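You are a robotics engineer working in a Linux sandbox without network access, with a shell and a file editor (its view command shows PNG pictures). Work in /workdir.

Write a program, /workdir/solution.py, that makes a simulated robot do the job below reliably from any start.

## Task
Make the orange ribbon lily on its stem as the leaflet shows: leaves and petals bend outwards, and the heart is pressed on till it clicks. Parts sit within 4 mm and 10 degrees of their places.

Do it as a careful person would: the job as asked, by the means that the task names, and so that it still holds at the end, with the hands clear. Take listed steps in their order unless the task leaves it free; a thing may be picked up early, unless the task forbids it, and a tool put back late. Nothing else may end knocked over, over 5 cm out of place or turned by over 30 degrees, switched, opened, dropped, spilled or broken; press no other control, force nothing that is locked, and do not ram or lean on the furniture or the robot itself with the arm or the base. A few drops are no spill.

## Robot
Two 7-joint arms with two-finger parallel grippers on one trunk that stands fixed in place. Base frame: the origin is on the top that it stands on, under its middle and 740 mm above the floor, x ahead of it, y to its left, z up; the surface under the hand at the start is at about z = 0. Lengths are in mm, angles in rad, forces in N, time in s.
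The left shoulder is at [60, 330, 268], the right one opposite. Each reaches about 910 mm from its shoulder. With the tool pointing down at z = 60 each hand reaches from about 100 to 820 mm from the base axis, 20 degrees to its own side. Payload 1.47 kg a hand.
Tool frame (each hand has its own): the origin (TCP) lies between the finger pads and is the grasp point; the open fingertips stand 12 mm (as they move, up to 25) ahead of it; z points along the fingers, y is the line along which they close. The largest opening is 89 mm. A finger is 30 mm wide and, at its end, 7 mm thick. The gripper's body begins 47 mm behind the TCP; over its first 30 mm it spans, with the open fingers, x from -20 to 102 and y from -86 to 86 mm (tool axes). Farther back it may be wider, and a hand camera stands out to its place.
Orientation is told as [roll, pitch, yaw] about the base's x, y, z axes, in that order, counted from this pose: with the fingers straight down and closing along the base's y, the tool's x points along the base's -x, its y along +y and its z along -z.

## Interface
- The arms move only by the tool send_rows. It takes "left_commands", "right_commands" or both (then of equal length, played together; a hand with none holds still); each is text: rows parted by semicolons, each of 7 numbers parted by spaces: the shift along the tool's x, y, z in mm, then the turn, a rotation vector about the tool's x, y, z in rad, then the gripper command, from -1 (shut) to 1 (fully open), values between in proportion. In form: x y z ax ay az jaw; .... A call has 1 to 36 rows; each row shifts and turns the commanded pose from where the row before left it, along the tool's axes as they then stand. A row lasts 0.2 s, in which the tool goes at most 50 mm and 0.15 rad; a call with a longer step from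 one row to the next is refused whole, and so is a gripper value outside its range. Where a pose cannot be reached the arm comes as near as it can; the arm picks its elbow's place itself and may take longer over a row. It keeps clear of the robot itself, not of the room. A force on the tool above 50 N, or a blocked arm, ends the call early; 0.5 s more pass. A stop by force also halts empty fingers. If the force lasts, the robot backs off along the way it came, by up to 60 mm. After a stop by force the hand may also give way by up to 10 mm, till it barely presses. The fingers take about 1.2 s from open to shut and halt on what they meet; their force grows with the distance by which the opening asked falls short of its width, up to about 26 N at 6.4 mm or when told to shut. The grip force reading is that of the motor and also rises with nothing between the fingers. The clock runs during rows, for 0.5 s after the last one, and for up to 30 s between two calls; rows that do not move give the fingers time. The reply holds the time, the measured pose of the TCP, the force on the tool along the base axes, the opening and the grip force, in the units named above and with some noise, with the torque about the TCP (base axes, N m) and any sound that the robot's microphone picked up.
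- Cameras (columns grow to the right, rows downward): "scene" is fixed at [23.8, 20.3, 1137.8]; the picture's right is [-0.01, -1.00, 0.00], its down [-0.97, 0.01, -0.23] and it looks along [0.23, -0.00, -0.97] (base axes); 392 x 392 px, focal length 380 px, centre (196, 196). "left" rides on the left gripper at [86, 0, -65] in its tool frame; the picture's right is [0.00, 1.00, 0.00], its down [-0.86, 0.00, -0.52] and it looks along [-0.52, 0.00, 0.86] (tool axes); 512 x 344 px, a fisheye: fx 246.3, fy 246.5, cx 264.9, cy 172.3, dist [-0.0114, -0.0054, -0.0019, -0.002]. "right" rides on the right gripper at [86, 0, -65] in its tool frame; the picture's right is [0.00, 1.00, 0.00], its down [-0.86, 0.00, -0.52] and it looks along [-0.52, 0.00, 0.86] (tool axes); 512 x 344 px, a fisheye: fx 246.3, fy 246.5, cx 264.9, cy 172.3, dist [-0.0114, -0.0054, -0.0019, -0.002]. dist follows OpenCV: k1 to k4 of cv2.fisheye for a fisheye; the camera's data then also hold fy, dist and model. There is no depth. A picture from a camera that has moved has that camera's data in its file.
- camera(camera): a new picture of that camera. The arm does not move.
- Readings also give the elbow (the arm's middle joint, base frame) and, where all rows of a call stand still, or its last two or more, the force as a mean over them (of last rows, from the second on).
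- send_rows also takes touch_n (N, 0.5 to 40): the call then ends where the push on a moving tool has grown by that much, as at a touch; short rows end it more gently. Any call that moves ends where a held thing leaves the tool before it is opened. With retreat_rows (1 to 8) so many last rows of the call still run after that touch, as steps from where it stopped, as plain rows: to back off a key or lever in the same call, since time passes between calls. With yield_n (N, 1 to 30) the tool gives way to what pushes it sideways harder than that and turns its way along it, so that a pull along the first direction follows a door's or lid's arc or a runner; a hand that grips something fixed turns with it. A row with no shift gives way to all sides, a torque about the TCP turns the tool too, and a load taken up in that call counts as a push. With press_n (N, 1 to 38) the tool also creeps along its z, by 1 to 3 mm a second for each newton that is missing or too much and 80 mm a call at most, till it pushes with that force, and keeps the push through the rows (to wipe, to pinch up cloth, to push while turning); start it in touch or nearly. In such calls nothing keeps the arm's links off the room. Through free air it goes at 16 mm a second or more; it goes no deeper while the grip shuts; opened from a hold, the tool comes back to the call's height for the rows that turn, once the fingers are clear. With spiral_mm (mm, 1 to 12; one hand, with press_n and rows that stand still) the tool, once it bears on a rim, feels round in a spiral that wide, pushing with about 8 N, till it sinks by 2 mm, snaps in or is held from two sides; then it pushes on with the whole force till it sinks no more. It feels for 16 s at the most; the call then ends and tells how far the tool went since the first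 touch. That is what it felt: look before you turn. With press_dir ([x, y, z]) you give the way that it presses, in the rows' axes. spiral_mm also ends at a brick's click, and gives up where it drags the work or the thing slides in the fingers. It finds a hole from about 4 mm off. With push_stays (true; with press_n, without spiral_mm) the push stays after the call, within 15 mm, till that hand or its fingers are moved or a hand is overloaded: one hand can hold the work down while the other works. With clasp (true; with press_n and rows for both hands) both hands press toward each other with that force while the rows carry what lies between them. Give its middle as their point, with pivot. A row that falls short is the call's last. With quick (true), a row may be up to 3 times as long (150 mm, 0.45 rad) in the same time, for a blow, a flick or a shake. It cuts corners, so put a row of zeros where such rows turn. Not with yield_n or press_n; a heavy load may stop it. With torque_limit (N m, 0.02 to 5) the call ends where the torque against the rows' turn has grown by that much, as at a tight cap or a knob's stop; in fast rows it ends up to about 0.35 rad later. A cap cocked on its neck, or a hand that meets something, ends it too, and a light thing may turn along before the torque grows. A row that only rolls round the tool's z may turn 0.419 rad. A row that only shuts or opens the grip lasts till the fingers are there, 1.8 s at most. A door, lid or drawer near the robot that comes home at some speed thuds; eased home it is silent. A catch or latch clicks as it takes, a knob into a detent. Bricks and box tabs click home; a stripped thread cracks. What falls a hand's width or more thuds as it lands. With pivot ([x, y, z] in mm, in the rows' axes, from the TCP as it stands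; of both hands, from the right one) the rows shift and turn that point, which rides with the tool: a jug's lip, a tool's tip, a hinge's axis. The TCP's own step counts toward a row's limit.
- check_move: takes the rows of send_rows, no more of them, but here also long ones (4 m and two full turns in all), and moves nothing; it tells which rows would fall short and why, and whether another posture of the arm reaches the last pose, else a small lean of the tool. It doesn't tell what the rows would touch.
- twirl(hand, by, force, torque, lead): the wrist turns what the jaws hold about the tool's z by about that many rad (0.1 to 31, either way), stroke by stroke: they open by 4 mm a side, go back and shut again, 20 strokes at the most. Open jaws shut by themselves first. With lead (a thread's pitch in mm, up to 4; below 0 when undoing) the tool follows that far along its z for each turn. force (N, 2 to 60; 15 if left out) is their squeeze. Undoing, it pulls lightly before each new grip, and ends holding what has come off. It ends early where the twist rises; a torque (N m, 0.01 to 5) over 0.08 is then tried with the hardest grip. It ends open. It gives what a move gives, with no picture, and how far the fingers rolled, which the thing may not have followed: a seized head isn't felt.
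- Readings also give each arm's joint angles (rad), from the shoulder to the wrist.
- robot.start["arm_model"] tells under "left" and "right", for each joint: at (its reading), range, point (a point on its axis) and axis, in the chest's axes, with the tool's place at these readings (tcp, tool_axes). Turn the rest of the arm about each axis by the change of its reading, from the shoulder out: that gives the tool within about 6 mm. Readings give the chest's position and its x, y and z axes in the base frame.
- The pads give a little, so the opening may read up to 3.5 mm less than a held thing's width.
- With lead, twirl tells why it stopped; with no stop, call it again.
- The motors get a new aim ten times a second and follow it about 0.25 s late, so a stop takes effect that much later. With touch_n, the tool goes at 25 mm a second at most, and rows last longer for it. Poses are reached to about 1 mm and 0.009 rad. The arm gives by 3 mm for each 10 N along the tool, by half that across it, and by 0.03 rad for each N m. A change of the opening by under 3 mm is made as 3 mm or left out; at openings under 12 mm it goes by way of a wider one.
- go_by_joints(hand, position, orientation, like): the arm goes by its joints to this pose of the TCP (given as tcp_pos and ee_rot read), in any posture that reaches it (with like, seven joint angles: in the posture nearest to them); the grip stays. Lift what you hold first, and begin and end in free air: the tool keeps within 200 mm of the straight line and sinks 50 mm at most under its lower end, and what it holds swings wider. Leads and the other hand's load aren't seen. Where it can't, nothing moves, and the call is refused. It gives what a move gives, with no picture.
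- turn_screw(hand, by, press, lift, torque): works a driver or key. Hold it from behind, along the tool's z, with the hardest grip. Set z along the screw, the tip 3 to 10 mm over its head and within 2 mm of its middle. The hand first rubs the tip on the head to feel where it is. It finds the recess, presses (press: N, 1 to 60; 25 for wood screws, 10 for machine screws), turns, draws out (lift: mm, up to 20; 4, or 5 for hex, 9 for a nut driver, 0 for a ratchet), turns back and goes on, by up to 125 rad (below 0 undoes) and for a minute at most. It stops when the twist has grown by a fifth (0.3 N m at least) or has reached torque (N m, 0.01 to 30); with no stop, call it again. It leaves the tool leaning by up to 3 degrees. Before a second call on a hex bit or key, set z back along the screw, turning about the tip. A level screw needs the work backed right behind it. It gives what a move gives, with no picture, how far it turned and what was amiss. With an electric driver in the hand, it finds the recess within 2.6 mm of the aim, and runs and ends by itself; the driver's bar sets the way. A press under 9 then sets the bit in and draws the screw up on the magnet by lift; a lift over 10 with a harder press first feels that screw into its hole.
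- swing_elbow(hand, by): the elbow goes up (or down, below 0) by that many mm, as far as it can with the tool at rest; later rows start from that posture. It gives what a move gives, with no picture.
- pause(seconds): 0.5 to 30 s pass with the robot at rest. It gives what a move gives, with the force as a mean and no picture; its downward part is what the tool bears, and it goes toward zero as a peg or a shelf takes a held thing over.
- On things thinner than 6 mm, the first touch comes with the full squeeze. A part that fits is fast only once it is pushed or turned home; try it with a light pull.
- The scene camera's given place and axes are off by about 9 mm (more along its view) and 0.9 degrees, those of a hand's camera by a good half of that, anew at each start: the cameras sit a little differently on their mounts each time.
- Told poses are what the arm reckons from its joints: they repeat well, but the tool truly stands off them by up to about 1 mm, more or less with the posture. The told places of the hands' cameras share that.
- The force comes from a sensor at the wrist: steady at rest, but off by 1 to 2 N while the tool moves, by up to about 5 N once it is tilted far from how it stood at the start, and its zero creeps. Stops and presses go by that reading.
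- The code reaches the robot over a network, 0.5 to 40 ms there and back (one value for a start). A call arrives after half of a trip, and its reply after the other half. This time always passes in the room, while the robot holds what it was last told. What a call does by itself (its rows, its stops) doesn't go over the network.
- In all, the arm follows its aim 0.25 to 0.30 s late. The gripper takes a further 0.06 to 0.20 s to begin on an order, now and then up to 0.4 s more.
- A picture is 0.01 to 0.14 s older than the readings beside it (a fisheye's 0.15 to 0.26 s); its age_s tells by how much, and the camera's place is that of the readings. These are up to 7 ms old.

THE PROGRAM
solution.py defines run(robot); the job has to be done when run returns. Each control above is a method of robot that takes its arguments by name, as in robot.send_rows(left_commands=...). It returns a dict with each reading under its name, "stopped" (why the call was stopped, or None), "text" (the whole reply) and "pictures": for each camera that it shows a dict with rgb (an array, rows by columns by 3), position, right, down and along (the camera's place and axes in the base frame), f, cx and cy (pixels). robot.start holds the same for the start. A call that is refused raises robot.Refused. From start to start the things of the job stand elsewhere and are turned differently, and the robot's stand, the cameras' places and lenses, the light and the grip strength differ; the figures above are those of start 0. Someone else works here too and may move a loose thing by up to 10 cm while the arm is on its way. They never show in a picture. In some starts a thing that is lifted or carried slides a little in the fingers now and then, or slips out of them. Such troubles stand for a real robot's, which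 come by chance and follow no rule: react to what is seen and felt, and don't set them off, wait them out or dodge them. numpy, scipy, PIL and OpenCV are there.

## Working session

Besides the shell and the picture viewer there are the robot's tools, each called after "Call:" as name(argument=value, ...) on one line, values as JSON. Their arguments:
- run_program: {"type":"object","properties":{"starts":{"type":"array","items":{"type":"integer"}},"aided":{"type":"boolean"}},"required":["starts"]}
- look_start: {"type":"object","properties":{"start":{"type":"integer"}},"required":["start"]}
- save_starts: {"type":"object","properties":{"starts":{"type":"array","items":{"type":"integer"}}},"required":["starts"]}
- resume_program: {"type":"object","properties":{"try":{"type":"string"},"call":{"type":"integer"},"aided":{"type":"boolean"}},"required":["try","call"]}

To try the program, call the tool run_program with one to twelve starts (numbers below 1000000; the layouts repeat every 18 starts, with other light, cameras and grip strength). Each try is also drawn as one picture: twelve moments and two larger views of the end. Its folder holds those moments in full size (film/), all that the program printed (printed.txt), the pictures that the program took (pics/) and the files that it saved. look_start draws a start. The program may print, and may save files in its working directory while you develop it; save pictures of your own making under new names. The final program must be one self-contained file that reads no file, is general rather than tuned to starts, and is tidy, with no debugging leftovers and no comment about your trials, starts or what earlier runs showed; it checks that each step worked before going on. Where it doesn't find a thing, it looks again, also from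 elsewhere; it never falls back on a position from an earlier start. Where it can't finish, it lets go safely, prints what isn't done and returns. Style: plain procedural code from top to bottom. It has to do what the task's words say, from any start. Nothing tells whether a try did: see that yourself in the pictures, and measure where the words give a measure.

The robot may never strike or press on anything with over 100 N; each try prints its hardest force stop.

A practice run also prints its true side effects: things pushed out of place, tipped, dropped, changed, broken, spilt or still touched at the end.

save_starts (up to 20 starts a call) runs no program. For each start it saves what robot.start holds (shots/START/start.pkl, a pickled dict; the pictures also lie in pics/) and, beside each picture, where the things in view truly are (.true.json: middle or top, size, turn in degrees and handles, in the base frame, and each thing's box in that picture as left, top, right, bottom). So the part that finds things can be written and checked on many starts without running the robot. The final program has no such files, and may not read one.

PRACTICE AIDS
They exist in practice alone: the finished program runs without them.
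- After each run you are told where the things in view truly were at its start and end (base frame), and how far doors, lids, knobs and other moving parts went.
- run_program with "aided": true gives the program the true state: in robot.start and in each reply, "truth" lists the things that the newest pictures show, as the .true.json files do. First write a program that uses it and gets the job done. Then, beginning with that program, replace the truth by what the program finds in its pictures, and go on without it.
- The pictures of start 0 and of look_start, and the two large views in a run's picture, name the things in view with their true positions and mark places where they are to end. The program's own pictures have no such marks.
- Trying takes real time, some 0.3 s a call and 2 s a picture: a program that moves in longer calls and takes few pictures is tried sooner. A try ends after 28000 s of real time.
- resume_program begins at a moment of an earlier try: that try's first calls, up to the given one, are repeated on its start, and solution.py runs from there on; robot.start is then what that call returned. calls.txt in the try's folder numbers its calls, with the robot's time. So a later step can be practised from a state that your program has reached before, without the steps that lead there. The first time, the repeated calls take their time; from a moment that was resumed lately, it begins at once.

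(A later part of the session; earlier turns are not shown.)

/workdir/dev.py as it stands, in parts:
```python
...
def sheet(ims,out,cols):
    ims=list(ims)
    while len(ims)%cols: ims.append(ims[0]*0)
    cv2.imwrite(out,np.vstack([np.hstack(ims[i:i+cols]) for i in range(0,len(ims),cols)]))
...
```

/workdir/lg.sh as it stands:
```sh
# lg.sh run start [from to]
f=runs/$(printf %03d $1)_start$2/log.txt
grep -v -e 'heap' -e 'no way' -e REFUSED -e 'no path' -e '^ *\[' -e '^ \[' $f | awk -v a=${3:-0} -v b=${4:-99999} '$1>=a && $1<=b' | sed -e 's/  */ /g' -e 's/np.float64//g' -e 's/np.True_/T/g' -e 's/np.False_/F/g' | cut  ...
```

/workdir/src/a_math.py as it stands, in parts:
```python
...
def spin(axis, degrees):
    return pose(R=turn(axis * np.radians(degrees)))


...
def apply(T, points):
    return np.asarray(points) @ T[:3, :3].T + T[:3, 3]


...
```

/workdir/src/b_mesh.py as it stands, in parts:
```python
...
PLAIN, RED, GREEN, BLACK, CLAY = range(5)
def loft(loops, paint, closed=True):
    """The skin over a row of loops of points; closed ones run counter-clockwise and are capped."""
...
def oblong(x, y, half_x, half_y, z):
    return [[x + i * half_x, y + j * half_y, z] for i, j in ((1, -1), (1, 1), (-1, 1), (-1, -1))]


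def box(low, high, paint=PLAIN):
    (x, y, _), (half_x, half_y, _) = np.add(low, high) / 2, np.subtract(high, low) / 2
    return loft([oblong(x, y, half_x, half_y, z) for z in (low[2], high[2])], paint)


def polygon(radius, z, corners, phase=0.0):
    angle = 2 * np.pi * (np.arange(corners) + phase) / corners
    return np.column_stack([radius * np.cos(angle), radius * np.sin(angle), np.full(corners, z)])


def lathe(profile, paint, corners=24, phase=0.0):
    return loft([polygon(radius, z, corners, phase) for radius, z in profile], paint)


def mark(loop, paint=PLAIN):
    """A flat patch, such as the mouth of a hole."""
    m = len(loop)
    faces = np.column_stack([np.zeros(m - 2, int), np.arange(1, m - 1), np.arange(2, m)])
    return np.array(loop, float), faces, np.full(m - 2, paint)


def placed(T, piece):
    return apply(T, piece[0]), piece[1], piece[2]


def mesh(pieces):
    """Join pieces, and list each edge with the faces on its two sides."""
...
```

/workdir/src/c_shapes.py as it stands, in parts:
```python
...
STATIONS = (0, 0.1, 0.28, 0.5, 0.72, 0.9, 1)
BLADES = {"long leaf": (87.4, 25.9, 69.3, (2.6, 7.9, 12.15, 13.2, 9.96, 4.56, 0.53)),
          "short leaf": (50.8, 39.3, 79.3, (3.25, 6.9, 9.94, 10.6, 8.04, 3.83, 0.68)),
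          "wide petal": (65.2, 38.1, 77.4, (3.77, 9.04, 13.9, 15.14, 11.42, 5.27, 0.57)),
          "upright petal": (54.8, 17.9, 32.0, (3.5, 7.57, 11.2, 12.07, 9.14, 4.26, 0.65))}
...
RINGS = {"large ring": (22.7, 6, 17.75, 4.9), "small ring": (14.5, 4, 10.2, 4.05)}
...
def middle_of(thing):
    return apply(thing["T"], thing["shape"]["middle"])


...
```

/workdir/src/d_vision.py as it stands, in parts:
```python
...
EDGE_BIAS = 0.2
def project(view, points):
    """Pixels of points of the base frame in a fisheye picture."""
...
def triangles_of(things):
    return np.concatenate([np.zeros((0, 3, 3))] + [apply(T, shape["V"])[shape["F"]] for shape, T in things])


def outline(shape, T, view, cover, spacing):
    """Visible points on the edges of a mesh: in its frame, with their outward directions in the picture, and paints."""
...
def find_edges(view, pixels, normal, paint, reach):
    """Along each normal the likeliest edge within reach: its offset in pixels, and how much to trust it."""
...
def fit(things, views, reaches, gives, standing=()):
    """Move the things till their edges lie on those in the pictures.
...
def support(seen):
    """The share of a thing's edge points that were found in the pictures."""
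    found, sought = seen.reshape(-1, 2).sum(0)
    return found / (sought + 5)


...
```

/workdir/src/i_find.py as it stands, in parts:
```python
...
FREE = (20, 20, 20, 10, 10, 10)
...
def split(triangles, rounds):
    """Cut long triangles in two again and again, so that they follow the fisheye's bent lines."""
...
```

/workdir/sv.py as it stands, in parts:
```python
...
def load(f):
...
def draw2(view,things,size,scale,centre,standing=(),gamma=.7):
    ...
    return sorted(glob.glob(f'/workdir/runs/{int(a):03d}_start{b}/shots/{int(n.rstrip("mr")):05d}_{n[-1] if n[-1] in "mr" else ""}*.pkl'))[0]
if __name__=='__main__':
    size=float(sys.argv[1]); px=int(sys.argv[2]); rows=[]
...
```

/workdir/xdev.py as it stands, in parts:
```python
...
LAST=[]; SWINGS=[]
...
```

```bash
cd /workdir; cat > shp2.py <<'EOF'
from sv import *
def p_blade(kind):
    L,a0,a1,w=BLADES[kind]; p=dict(L=L,a0=a0,a1=a1,**{f'w{i}':w[i] for i in range(7)},cup=.25,m=1.8,z0=18.3,cx=2.05,cy=3.7,cz=17.7,ct=19.9,tx=1.25,ty=3.,tz=11.)
    return p
def blade(p,kind):
    paint=GREEN if 'leaf' in kind else RED
    along=((1-np.cos(np.linspace(0,np.pi,19)))/4+np.linspace(0,.5,19))[:,None]; across=np.linspace(-1,1,7)
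    root,tip=np.radians([p['a0'],p['a1']]); angle=root+(tip-root)*along; radius=p['L']/(tip-root); half=CubicSpline(STATIONS,[p[f'w{i}'] for i in range(7)])(along)
    cup=p['cup']*half*np.abs(across)**p['m']; x=radius*(np.cos(root)-np.cos(angle))-cup*np.cos(angle); z=radius*(np.sin(angle)-np.sin(root))+cup*np.sin(angle)+p['z0']
    collar=[polygon(s,z,12)*(p['cx'],p['cy'],1) for s,z in((1,p['tz']),(1,p['cz']),(.4,p['ct']))]
    return [loft(np.stack(np.broadcast_arrays(x,half*across,z),-1),paint,False),loft(collar,paint),box((-p['tx'],-p['ty'],0),(p['tx'],p['ty'],p['tz']),GREEN)]
def p_ring(kind):
    R,n,r,rh=RINGS[kind]; return dict(R=R,r=r,rh=rh,h=13.,cr=2.,cz=3.3,sx=1.6,sy=3.75)
def ring(p,kind):
    n=RINGS[kind][1]; ph=.5*(n==6); top=p['h']+.05
    return [lathe([(p['R']-p['cr'],0),(p['R'],p['cz']),(p['R'],p['h'])],GREEN,36),mark(polygon(p['rh'],top,n,ph)),mark(polygon(p['rh'],-.05,n,ph)[::-1])]+[placed(spin(Z,360/n*k),mark(oblong(p['r'],0,p['sx'],p['sy'],top))) for k in range(n)]
def p_pot(kind): return dict(rb=48,rm=58,zm=33.5,R=61.6,zt=44.2,ri=56.7,zs=41,rs=2.7,zc0=126.3,rc=7,zc1=134,zc=134.8,rh=4.65,zh=147,rq=3.68,zq=160.7,rp=1.95,zp=171.4,r1=21,bx1=3.6,by1=6.3,z1=53.7,r2=7.2,bx2=4.5,by2=6.3,z20=72.7,z2=85.45,sx=1.9,sy=3.9)
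def pot(p,kind):
    out=[lathe([(p['rb'],0),(p['rm'],p['zm']),(p['R'],p['zm']+.01),(p['R'],p['zt']),(p['ri'],p['zt']),(p['ri'],p['zs'])],CLAY,48),
     lathe([(p['rs'],p['zs']),(p['rs'],p['zc0']),(p['rc'],p['zc1']),(p['rc'],p['zc'])],GREEN,16),
     lathe([(p['rh'],p['zc']),(p['rh'],p['zh'])],GREEN,6,.5),lathe([(p['rq'],p['zh']),(p['rq'],p['zq'])],GREEN,4,.5),lathe([(p['rp'],p['zq']),(p['rp'],p['zp']-1),(p['rp']-.8,p['zp'])],GREEN,12)]
    for a in range(0,360,90):
        k='2' if a%180 else '1'; z0=p['z20'] if a%180 else p['zs']; r=p['r'+k]
        out+=[placed(spin(Z,a),box([r-p['bx'+k],-p['by'+k],z0],[r+p['bx'+k],p['by'+k],p['z'+k]])),placed(spin(Z,a),mark(oblong(r,0,p['sx'],p['sy'],p['z'+k]+.05)))]
    return out
def cases(kind,runs,limit):
    out=[]; fs=sorted(f for r in runs for f in glob.glob(f'runs/{r:03d}_start*/shots/*.pkl')); np.random.default_rng(0).shuffle(fs)
    for f in fs:
        if kind=='pot' and 'refit' in f: continue
        th=pickle.load(open(f,'rb'))[1]
        if not any(t['kind']==kind for t in th): continue
        views,things,standing,_=load(f); t=next(t for t in things if t['kind']==kind); t.pop('focus',None); standing+=[s for s in things if s is not t]
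        if len(views)>1 and support(fit([t],views,(2,1.5),[FREE],standing))>.55: out.append((t,views,standing,f))
        if len(out)>=limit: break
    return out
def solve(kind,make,p,C,reaches,prior=1.5,tight={}):
    names=list(p); p0=dict(p)
    for reach in reaches:
        sh=mesh(make(p,kind)); dV=np.array([(mesh(make(dict(p,**{n:p[n]+.01}),kind))['V']-sh['V'])/.01 for n in names]); n=len(names)
        sig=np.array([tight.get(k,prior) for k in names]); H=np.diag(1/sig**2); g=-np.array([p[k]-p0[k] for k in names])/sig**2; tot=np.zeros(2)
        A,B=sh['V'][sh['edges'][:,0]],sh['V'][sh['edges'][:,1]]
        for t,views,standing,f in C:
            t['shape']=sh; tot+=fit([t],views,(min(reach,2),),[FREE],standing).sum((0,1)); fixed=triangles_of([(s['shape'],s['T']) for s in standing]); m=6+3*len(views)
            Hc=np.zeros((n+m,n+m)); gc=np.zeros(n+m); Hc[n:,n:]=np.diag(1/np.r_[[.3]*3,[10]*3,np.repeat([v['slack'] for v in views],3)]**2)
            for j,v in enumerate(views):
                pts,nor,pa=outline(sh,t['T'],v,np.concatenate([fixed,v['cover']]),2)
                if not len(pts): continue
                u=np.clip(np.einsum('ned,ed->ne',pts[:,None]-A,B-A)/(np.sum((B-A)**2,1)+1e-9),0,1); e=np.linalg.norm(A+u[...,None]*(B-A)-pts[:,None],axis=2).argmin(1); u=u[np.arange(len(e)),e][:,None]
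                dP=(dV[:,sh['edges'][e,0]]*(1-u)+dV[:,sh['edges'][e,1]]*u)@t['T'][:3,:3].T
                W=apply(t['T'],pts); px=project(v,W); G=np.sum((project(v,W+.01*np.eye(3)[:,None])-px)*nor,2).T/.01
                o,tr=find_edges(v,px-EDGE_BIAS*nor*(pa>0)[:,None],nor,pa,reach); s=max(.4,reach/3); w=tr/(1+(o/s)**2)**2/s**2
                J=np.zeros((len(pts),n+m)); J[:,:n]=np.einsum('knd,nd->nk',dP,G); J[:,n:n+3]=np.cross(W-middle_of(t),G); J[:,n+3:n+6]=G; J[:,n+6+3*j:n+9+3*j]=-G
                Hc+=J.T@(J*w[:,None]); gc+=J.T@(w*o)
            K=Hc[:n,n:]@np.linalg.inv(Hc[n:,n:]); H+=Hc[:n,:n]-K@Hc[n:,:n]; g+=gc[:n]-K@gc[n:]
        st=np.linalg.solve(H,g)*1.3; p={k:p[k]+s for k,s in zip(names,st)}; print(round(tot[0]/tot[1],3),end=' ')
    print(); print(kind,len(C),' '.join(f'{k}={p[k]:.2f}' for k in names)); return p
if __name__=='__main__':
    for kind in sys.argv[1:]:
        make,p=(blade,p_blade(kind)) if kind in BLADES else (ring,p_ring(kind)) if kind in RINGS else (pot,p_pot(kind))
        C=cases(kind,[13],40); p=solve(kind,make,p,C,(3,3,3,3,2,2,2,2,1.5,1.5,1.5,1.5),tight=dict(cup=.05,m=.1,a0=3,a1=3,rb=5,rm=3))
        pickle.dump((p,[(t['T'],f) for t,_,_,f in C]),open(f'cache/p_{kind}.pkl','wb'))
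EOF
export OMP_NUM_THREADS=1 OPENBLAS_NUM_THREADS=1; (python shp2.py pot 'large ring' 'small ring' > o1 2>&1 &) ; python shp2.py 'long leaf' 'short leaf' 'wide petal' 'upright petal' > o2 2>&1; sleep 20; cat o1 o2
```

```text
0.756 0.6 0.699 0.745 0.753 0.767 0.771 0.771 0.773 0.768 0.768 0.767 
long leaf 40 L=86.60 a0=23.67 a1=68.17 w0=4.05 w1=8.06 w2=12.13 w3=13.09 w4=9.77 w5=4.42 w6=0.40 cup=0.23 m=1.83 z0=18.69 cx=1.89 cy=3.74 cz=17.77 ct=19.97 tx=1.16 ty=3.03 tz=10.99
0.789 0.782 0.79 0.788 0.786 0.787 0.787 0.786 0.787 0.782 0.779 0.777 
short leaf 40 L=50.77 a0=39.56 a1=77.89 w0=3.65 w1=6.79 w2=9.89 w3=10.59 w4=8.03 w5=3.80 w6=0.68 cup=0.28 m=1.80 z0=18.12 cx=1.98 cy=3.73 cz=17.73 ct=19.85 tx=1.17 ty=3.02 tz=11.29
0.83 0.828 0.837 0.834 0.834 0.836 0.835 0.836 0.832 0.827 0.824 0.823 
wide petal 40 L=65.38 a0=38.54 a1=76.56 w0=3.48 w1=8.71 w2=13.76 w3=15.12 w4=11.45 w5=5.30 w6=0.61 cup=0.28 m=1.83 z0=17.70 cx=2.02 cy=3.69 cz=17.45 ct=19.80 tx=1.23 ty=3.01 tz=11.02
0.782 0.729 0.778 0.788 0.791 0.81 0.815 0.811 0.816 0.817 0.814 0.817 
upright petal 4 L=54.40 a0=16.95 a1=31.59 w0=3.91 w1=7.84 w2=11.30 w3=12.13 w4=9.08 w5=4.25 w6=0.57 cup=0.26 m=1.78 z0=18.88 cx=2.21 cy=3.68 cz=18.35 ct=19.93 tx=1.27 ty=3.10 tz=11.19
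```

```bash
cd /workdir; sleep 45; cat o1; cat > t8.py <<'EOF'
from shp2 import *
ims=[]
for kind,make,n,size in (('pot',pot,3,110),('large ring',ring,3,45),('small ring',ring,3,35)):
    p,L=pickle.load(open(f'cache/p_{kind}.pkl','rb')); sh=mesh(make(p,kind))
    for T,f in L[:n]:
        views,things,standing,_=load(f); t=next(t for t in things if t['kind']==kind); standing+=[s for s in things if s is not t]; t.update(T=T,shape=sh); t.pop('focus',None)
        DEBUG=True; LAST=[]
        ims.append(cv2.resize(draw2(views[0],[t],size,250/size,middle_of(t),standing,.55),(500,500)))
sheet(ims,'v/a.png',3)
EOF
python t8.py
```

```text
Traceback (most recent call last):
  File "/workdir/t8.py", line 4, in <module>
    p,L=pickle.load(open(f'cache/p_{kind}.pkl','rb')); sh=mesh(make(p,kind))
                    ~~~~^^^^^^^^^^^^^^^^^^^^^^^^^^^^
FileNotFoundError: [Errno 2] No such file or directory: 'cache/p_pot.pkl'
```

View /workdir/v/a.png

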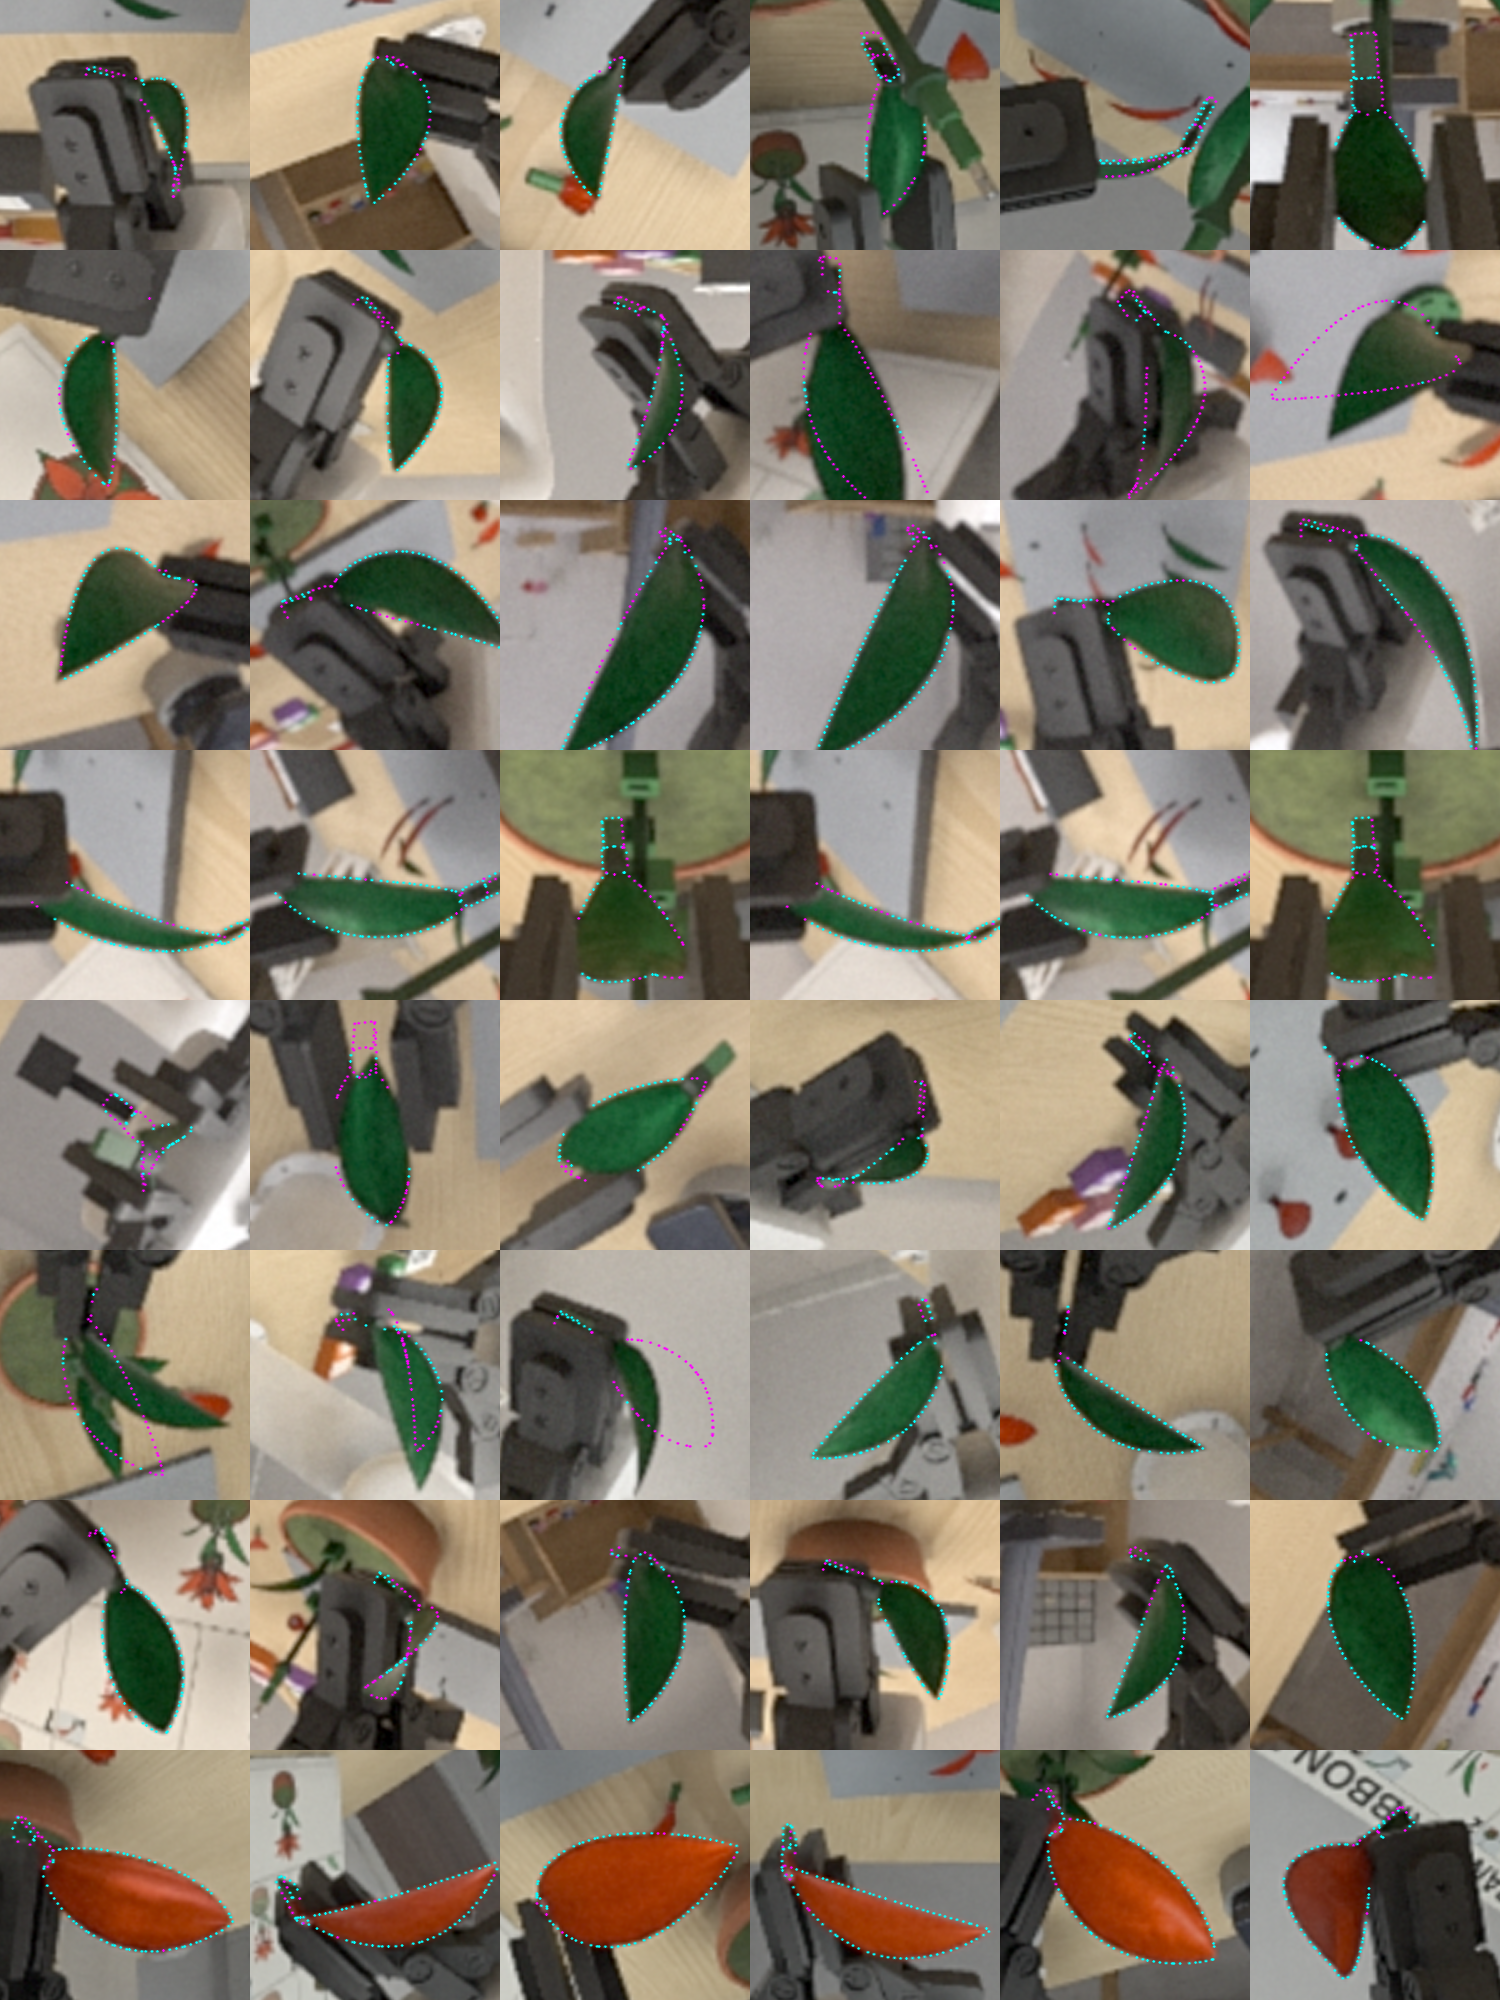

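```bash
cd /workdir; while pgrep -f shp2.py >/dev/null; do sleep 3; done; cat o1; python t8.py
```

```text
0.645 0.658 0.666 0.675 0.676 0.68 0.682 0.683 0.685 0.685 0.684 0.684 
pot 40 rb=49.31 rm=61.97 zm=34.46 R=62.00 zt=44.35 ri=56.78 zs=40.40 rs=2.88 zc0=127.34 rc=6.94 zc1=133.88 zc=135.67 rh=4.65 zh=147.26 rq=3.74 zq=160.62 rp=2.05 zp=170.94 r1=19.97 bx1=4.44 by1=6.08 z1=53.36 r2=7.09 bx2=4.54 by2=6.17 z20=72.69 z2=85.49 sx=1.94 sy=3.67
0.667 0.693 0.72 0.723 0.722 0.722 0.723 0.721 0.725 0.722 0.719 0.717 
large ring 40 R=22.96 r=17.92 rh=5.38 h=12.93 cr=2.17 cz=2.97 sx=2.05 sy=3.90
0.687 0.696 0.695 0.698 0.698 0.697 0.698 0.696 0.698 0.693 0.69 0.689 
small ring 25 R=14.44 r=10.17 rh=4.71 h=13.16 cr=2.43 cz=3.17 sx=1.86 sy=3.72
```

View /workdir/v/a.png

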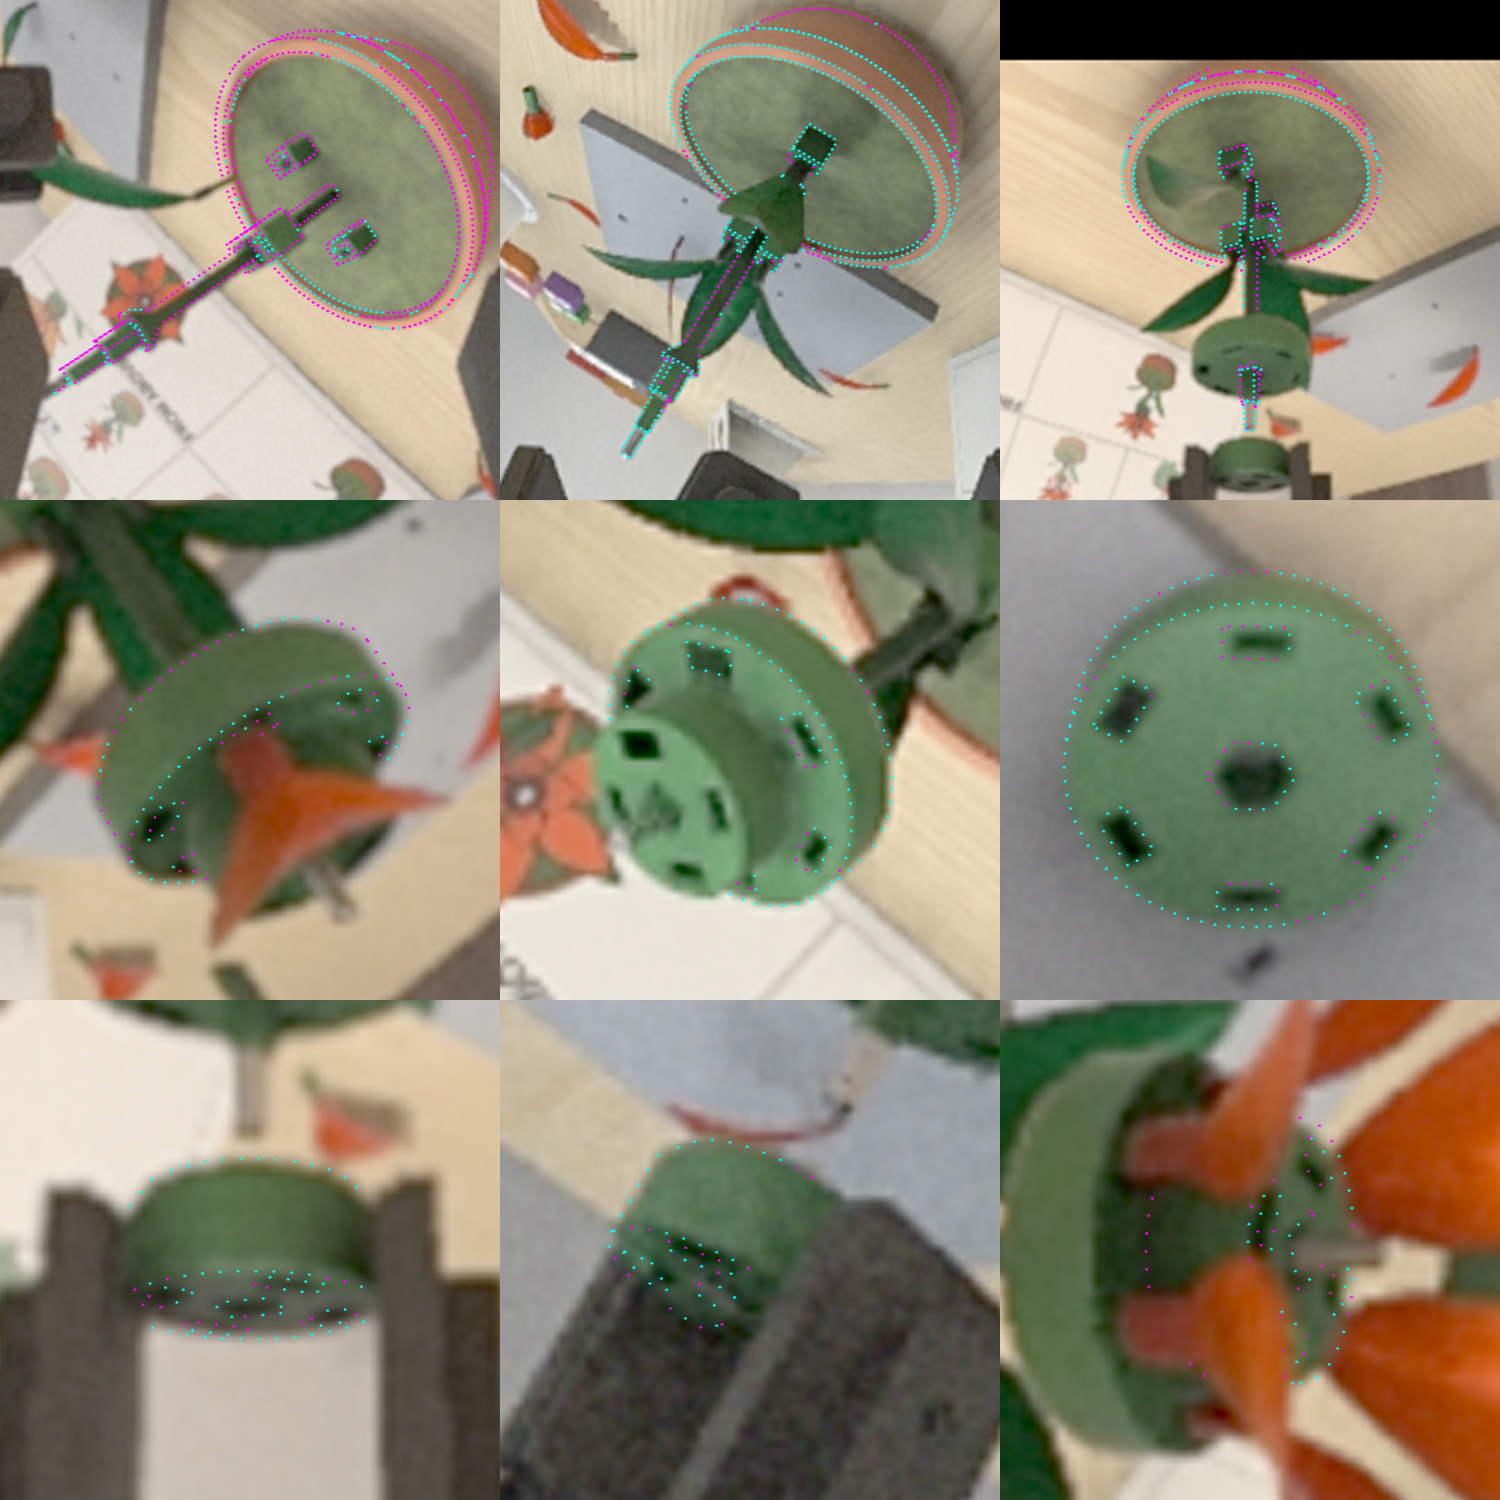

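```bash
cd /workdir; cat > st.py <<'EOF'
import sys,glob,re,numpy as np
np.set_printoptions(precision=2,suppress=True,linewidth=200)
from collections import defaultdict
R=defaultdict(list); S=defaultdict(list)
for f in sorted(g for r in sys.argv[1:] for g in glob.glob(f'runs/{int(r):03d}_start*/log.txt')):
    feels=[]
    for l in open(f):
        w=l.split()
        if len(w)<3: continue
        if w[2]=='PART': kind=' '.join(w[3:5]) if w[3]!='heart' else 'heart'
        if w[2]=='holding': 
            if feels: R[kind].append((f,n,feels,False))
            feels=[]
        if w[2]=='feel': n=w[0]; feels.append([np.array(x.split()[-6:],float) for x in l.split('|')])
        if w[2]=='sits':
            if feels: R[kind].append((f,n,feels,True)); feels=[]
            S[kind].append([float(x) for x in re.findall(r'-?\d+\.\d*',l.split(')')[-1])])
for k,v in R.items():
    print(k,'feels',[len(x[2]) if x[3] else -len(x[2]) for x in v])
    e=np.array([x[2][-1][-1] for x in v if x[3]]); print('   end mean',e.mean(0),'sd',e.std(0)); s=np.array(S[k]); print('   sits mean',s.mean(0),'sd',s.std(0),'max',abs(s).max(0))
EOF
python st.py 13; for s in 0 3 7; do sh lg.sh 13 $s 0 9999 330 | grep -A1 -e 'PART large' -e 'PART small' -e feel | grep -e PART -e feel | awk '/PART/{p=($4=="large"||$4=="small"||$4=="upright")} p' | cut -c1-300; done
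```

```text
long leaf feels [1, 1, 1, 2, 1, 1, 1, 2, 1, 1, 1, 1]
   end mean [-0.17  0.18  0.89  0.8  -0.18  3.43] sd [0.71 0.32 0.36 0.54 0.6  0.89]
   sits mean [-0.75  0.13  0.44  0.02  1.37 -0.03] sd [0.26 0.15 0.42 0.35 0.66 1.12] max [1.19 0.38 1.1  0.76 2.23 1.84]
short leaf feels [1, 1, 1, 1, 1, 1, 1, 1, 1, 1, 1, 1]
   end mean [ 0.02 -0.06  1.64  0.47 -0.69  4.17] sd [0.19 0.26 0.33 0.91 0.81 0.86]
   sits mean [-0.27 -0.16  1.37 -0.35  3.54 -0.04] sd [0.19 0.27 0.2  0.46 0.41 0.45] max [0.65 0.53 1.74 1.27 4.1  0.9 ]
large ring feels [1, 1, 1, 1, 1, 1]
   end mean [ 0.1  -0.18  0.38  0.42  0.15  3.  ] sd [0.23 0.23 0.29 0.59 0.55 0.42]
   sits mean [-0.07 -0.26  0.51 -0.22  0.1  -0.16] sd [0.21 0.49 0.29 0.3  0.37 0.78] max [0.43 1.18 1.1  0.8  0.85 1.38]
small ring feels [1, 1, 1, 1, 1, 1]
   end mean [-0.13  0.17  0.6   0.35  0.53  3.55] sd [0.25 0.43 0.4  0.85 0.79 0.95]
   sits mean [0.   0.21 0.29 0.02 0.09 0.22] sd [0.27 0.34 0.47 0.22 0.33 0.73] max [0.53 0.7  1.68 0.6  0.81 1.99]
wide petal feels [2, 1, 2, 1, 1, 1, 1, 1, 1, 1, 1, 1, 1, 1, 1, 1]
   end mean [ 0.34 -0.01  0.71  0.6   0.19  3.5 ] sd [0.49 0.3  0.41 0.78 0.6  0.62]
   sits mean [-0.08  0.1   1.44  0.13  3.18  0.04] sd [0.23 0.47 0.37 0.69 0.66 0.76] max [0.74 1.46 2.05 1.39 4.26 1.69]
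upright petal feels [1]
   end mean [-0.1  0.4  1.3 -0.1  0.4  2.6] sd [0. 0. 0. 0. 0. 0.]
   sits mean [ 0.06  0.17  0.26  0.09 -0.24 -0.22] sd [0.19 0.06 0.28 0.22 0.01 0.15] max [0.25 0.23 0.54 0.31 0.25 0.37]
 676 787 PART large ring [186.21 358.89 20.64] 0
 771 869 feel 0 0 0 42 -0.2 -0.1 39.7 0.0 0.0 0.0|0.2 0.1 0.2 0.4 0.4 2.6
 775 872 PART small ring [127.03 0.31 6.67] 0
 861 956 feel 0 0 0 31 -0.2 -0.0 26.4 -0.1 -0.1 0.1|-0.0 0.1 20.8 0.3 0.8 1.4|0.2 1.0 10.4 0.8 0.8 2.2|0.4 1.0 8.2 0.6 0.8 0.1|0.0 1.3 7.1 2.1 1.9 0.8|0.3 1.3 -0.2 -0.2 -0.2 0.7|0.2 1.2 -0.2 -0.1 0.5 2.4|0.1 1.0 -0.2 0.1 1.5 4.5
 980 1071 feel 0 0 0 8 -0.2 0.3 14.4 0.2 0.1 -0.1|0.4 0.3 9.0 1.3 -0.6 1.4|-0.5 -0.3 7.6 2.5 -0.3 3.1
 998 1085 feel 0.7 0 0 12 0.9 0.1 9.7 0.1 0.1 0.2|1.3 0.4 4.7 -0.9 -0.0 -0.1|0.8 0.3 0.3 -0.7 0.2 1.7|1.5 0.3 -0.2 -1.1 0.4 2.8
 1113 1194 feel 0 0 0 16 -0.1 -0.1 14.3 -0.1 0.1 0.0|0.6 0.3 0.9 1.1 0.0 2.0|0.7 0.5 0.7 1.6 -0.8 4.4
 437 517 PART large ring [423.13 487.29 12.24] 0
 460 541 PART large ring [423.07 487.71 12.64] 1
 549 646 PART large ring [374.44 544.49 7.07] 0
 635 724 feel 0 0 0 43 0.1 -0.1 40.0 -0.2 0.1 0.2|0.4 -0.3 17.0 -1.2 -0.0 0.3|0.6 -0.5 15.9 -0.8 -0.1 -0.0|-0.0 -0.6 11.0 -1.0 0.4 0.9|0.2 -0.3 9.4 -2.7 1.1 0.8|-0.2 -0.1 8.0 0.9 -0.4 0.3|-0.2 -0.4 0.2 1.6 -0.4 2.9
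 639 726 PART small ring [284.21 271.17 21.53] 0
 724 799 feel 0 0 0 28 -0.2 0.1 26.7 0.3 -0.4 -0.1|-0.4 0.0 0.5 -0.1 0.3 2.6
 829 898 feel 0 0 0 15 0.1 0.1 13.8 0.0 0.3 0.0|-0.3 0.1 1.0 0.2 0.1 0.8|-0.3 0.2 0.7 0.3 0.3 2.5
 388 480 PART large ring [347.45 304.16 20.71] 0
 483 551 feel 0 0 0 44 -0.0 0.2 39.5 -0.0 -0.2 0.9|-0.1 0.2 38.4 0.0 -0.3 0.8|0.9 -0.3 23.1 -0.1 -0.2 0.9|0.8 -0.2 23.2 -0.1 -0.2 0.9|1.2 -0.3 22.2 -0.1 -0.3 0.7|1.0 -0.1 21.0 -0.1 -0.2 0.7|0.5 -0.5 14.8 -0.5 0.9 0.4|0.4 -0.7 13.5 -0.6 0.1 0.7|0.4 -0.1 10.9 -0.2 0.5 1.1|0.3 -0.2 10.9 -0.4 1.3 1.5|0.
 487 554 PART small ring [245.84 247.92 7.24] 0
 579 630 feel 0 0 0 30 0.1 0.1 26.6 0.1 -0.0 -0.1|0.0 -0.4 11.3 1.1 0.8 2.0|-0.1 -0.4 9.1 0.3 1.2 0.9|-0.1 -0.4 9.2 0.3 1.2 -0.5|0.1 -0.3 1.5 1.2 2.4 0.2|0.1 -0.2 1.4 0.6 1.0 -0.0|-0.1 -0.4 0.8 1.0 0.5 2.4|-0.3 -0.4 0.8 2.1 0.7 4.6
 704 796 feel 0 0 0 16 0.1 -0.1 14.1 0.2 -0.3 -0.1|0.1 -0.3 1.0 0.6 -0.6 1.8|0.1 -0.1 1.0 1.4 -0.9 4.0
 1128 1196 feel 0 0 0 17 0.1 -0.1 14.0 0.3 -0.1 -0.2|0.6 0.0 0.6 -0.2 -0.3 0.9|0.4 0.0 0.3 -0.1 0.1 2.0|1.0 -0.1 -0.2 -0.4 1.0 4.3
 1352 1399 feel 0 0 0 16 0.0 0.0 14.1 0.0 0.0 0.0|0.1 -0.1 0.4 0.5 -0.5 2.5
 1465 1497 feel 0 0 0 16 0.3 -1.1 14.2 0.1 -0.1 -0.3|0.2 -0.2 1.2 0.6 0.1 1.2|0.3 -0.3 1.1 1.0 0.3 2.3|0.3 -0.2 1.0 1.9 0.7 4.0
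 1596 1611 feel 0 0 0 16 -0.0 -0.1 14.0 -0.1 -0.3 -0.2|-0.3 0.4 1.6 0.5 -0.2 1.5|0.3 0.4 1.1 0.8 -0.5 3.3
 1685 1687 feel 0 0 0 14 0.2 0.1 13.7 0.0 0.3 -0.3|0.2 -1.0 1.7 0.4 0.0 1.2|0.2 -0.8 1.2 1.0 0.2 2.6
 1794 1833 feel 0 0 0 14 -0.1 0.2 13.7 -0.6 -0.0 0.1|-0.1 0.4 1.3 -0.1 0.4 2.6
```

```bash
cd /workdir; sh lg.sh 13 2 600 726 170; sh lg.sh 13 1 747 800 170; sh lg.sh 13 3 438 549 170; sh lg.sh 13 0 1118 1160 170; sh lg.sh 13 1 217 290 170
```

```text
 604 738 refit short leaf 0.86 [ 7.1 31.84] [ 94. -104.05 3.46]
 604 738 above -0.31
 604 744 plan ('right', False, (10.3), (4.7), array([ 0., -0., -1.]))
 617 750 still there short leaf 0.71 [ 94. 127.] [0.39 0.59 0.17]
 622 752 at grasp [-0.1 0.13 0.04] [-0.02 0.13 0.18] 13.1 13.0
 623 753 gripped [0.02 0.13 0.22] 3.8 4.7 25.7
 624 754 holding right 3.8 None
 641 773 refit short leaf 0.67 [ 3.61 22.34] [ 432.87 -147.85 159.94]
 641 774 take over 3.8 ((12.1), (20.3), array([ 0.15, -0.45, -0.88]))
 646 779 still there short leaf 0.54 [37. 63.] [ 0.61 -0.81 0.26]
 651 782 at grasp [ 0.08 -0.18 -0.33] [-0.1 -0.02 -0.07] 27.2 27.0
 652 784 gripped [-0.09 -0.03 0.06] 20.8 20.3 28.6
 654 786 holding left 20.8 4.2
 662 793 still there pot 0.73 [ 766. 1047.] [-0.02 -0.51 -0.43]
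 674 806 measure 0.51 0.65 [ 112. 117. 120. 1146. 1035. 1170.] part [-0.28 -1.86 2.52] 4.5 seat [-0.36 -0.65 0.27] 0.1
 674 806 refit short leaf 0.71 [ 66.75 177.94] [390.74 99.34 130.21]
 674 806 measure 0.49 0.59 [ 68. 75. 173. 1145. 1043. 1176.] part [0.2 0.02 0.08] 1.0 seat [-0.08 -0.03 -0.25] 0.2
 676 808 still there pot 0.73 [ 801. 1096.] [ 0.37 0.09 -0.31]
 676 808 holding left 20.8 None
 691 823 refit short leaf 0.46 [1.74 5.3 ] [198.81 -87.27 290.84]
 691 823 holding left 20.8 None
 703 837 refit short leaf 0.45 [1.87 1.12] [198. -88.98 210.54]
 703 837 holding left 20.8 None
 717 851 refit short leaf 0.38 [3.15 7.32] [198.29 -87.52 289.47]
 726 859 STOPPED send_rows stopped in row 4 (left hand): the force on the tool changed by as much as was asked; the commanded pose now lies on the row's line, as far a
 726 859 laid down [175.25 76.31 37.84]
 760 842 refit small ring 0.79 [2.23 6.48] [257.97 332.3 20.01]
 760 842 above -0.6
 760 846 plan ('left', True, (5.2), (29.0), array([ 0. , 0.01, -1. ]))
 766 850 still there small ring 0.82 [226. 270.] [-0.82 -0.11 0.62]
 771 852 at grasp [-0.03 -0.03 0.32] [-0.05 0.18 0.17] 35.3 35.0
 772 853 gripped [0.01 0.16 0.12] 28.3 29.0 27.9
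 773 854 holding left 28.3 3.3
 782 860 still there pot 0.84 [429. 505.] [0.18 0.51 1.63]
 795 875 measure 0.42 0.64 [131. 78. 293. 603. 832. 600.] part [-0.15 -0.54 -2.78] 6.9 seat [-0.35 0.29 -0.17] 0.0
 795 886 refit small ring 0.49 [ 3.48 90.28] [318.97 -30.03 183.78]
 797 891 still there pot 0.82 [421. 506.] [0.64 0.01 1.7 ]
 797 892 holding left 28.3 4.4
 454 533 refit large ring 0.71 [0.66 1.49] [423.07 487.71 12.78]
 454 533 above 0.14
 454 536 plan ('left', True, (3.0), (45.4), array([ 0.09, 0.08, -0.99]))
 459 540 still there large ring 0.1 [ 32. 321.] [ 0.11 -0.05 0.07]
 460 541 PART large ring [423.07 487.71 12.64] 1
 470 557 refit large ring 0.16 [ 12.36 161.97] [423.22 488.21 12.11]
 549 646 PART large ring [374.44 544.49 7.07] 0
 1132 1221 refit wide petal 0.9 [0.19 0.97] [414.62 271.22 9.29]
 1132 1221 above -0.14
 1132 1228 plan ('left', False, (12.5), (17.9), array([-0.15, 0.09, -0.98]))
 1138 1233 still there wide petal 0.83 [136. 158.] [ 0.24 -0.17 0.33]
 1143 1236 at grasp [ 0.38 0.09 -0.21] [-0.35 0.05 0.12] 25.3 25.0
 1144 1237 gripped [ 0.34 -0.01 0.87] 5.9 17.9 25.1
 1145 1239 holding left 4.4 None
 1158 1257 refit wide petal 0.18 [1.7 3.91] [ 444.03 -105.2 215.18]
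 1158 1257 holding left 4.0 None
 228 354 refit long leaf 0.91 [0.64 0.52] [ 427.42 -271.8 41.41]
 228 354 above 0.37
 228 357 plan ('right', True, (5.7), (24.0), array([-0.43, 0. , -0.9 ]))
 233 360 still there long leaf 0.82 [ 92. 107.] [-0.81 0.03 -0.13]
 238 363 at grasp [-0.1 0.43 0.57] [0.23 0.13 0.09] 31.3 31.0
 239 364 gripped [0.25 0.2 0.07] 23.9 24.0 27.7
 240 365 holding right 23.9 3.6
 252 374 still there pot 0.74 [655. 878.] [-0.54 -1.02 0.92]
 264 389 measure 0.41 0.66 [ 153. 157. 135. 1315. 1408. 972.] part [ 2.42 3.96 -1.01] 2.4 seat [ 0.01 1.3 -0.6 ] 0.3
 264 391 refit long leaf 0.36 [4.72 1.35] [297.78 -83.21 107.54]
 266 394 still there pot 0.71 [629. 880.] [-0.72 -1.75 1.28]
 266 394 holding right 23.5 4.8
 276 402 still there pot 0.72 [639. 885.] [-0.66 -2.11 1.4 ]
 288 414 measure 0.39 0.65 [ 149. 156. 132. 1307. 1410. 987.] part [ 2.4 3.8 -1.27] 2.1 seat [ 0. 0.07 -0.2 ] 0.1
 288 418 refit long leaf 0.39 [5.3 2.68] [297.03 -81.24 107.11]
 290 421 still there pot 0.71 [625. 878.] [-0.64 -1.73 1.42]
 290 421 holding right 23.5 5.4
```

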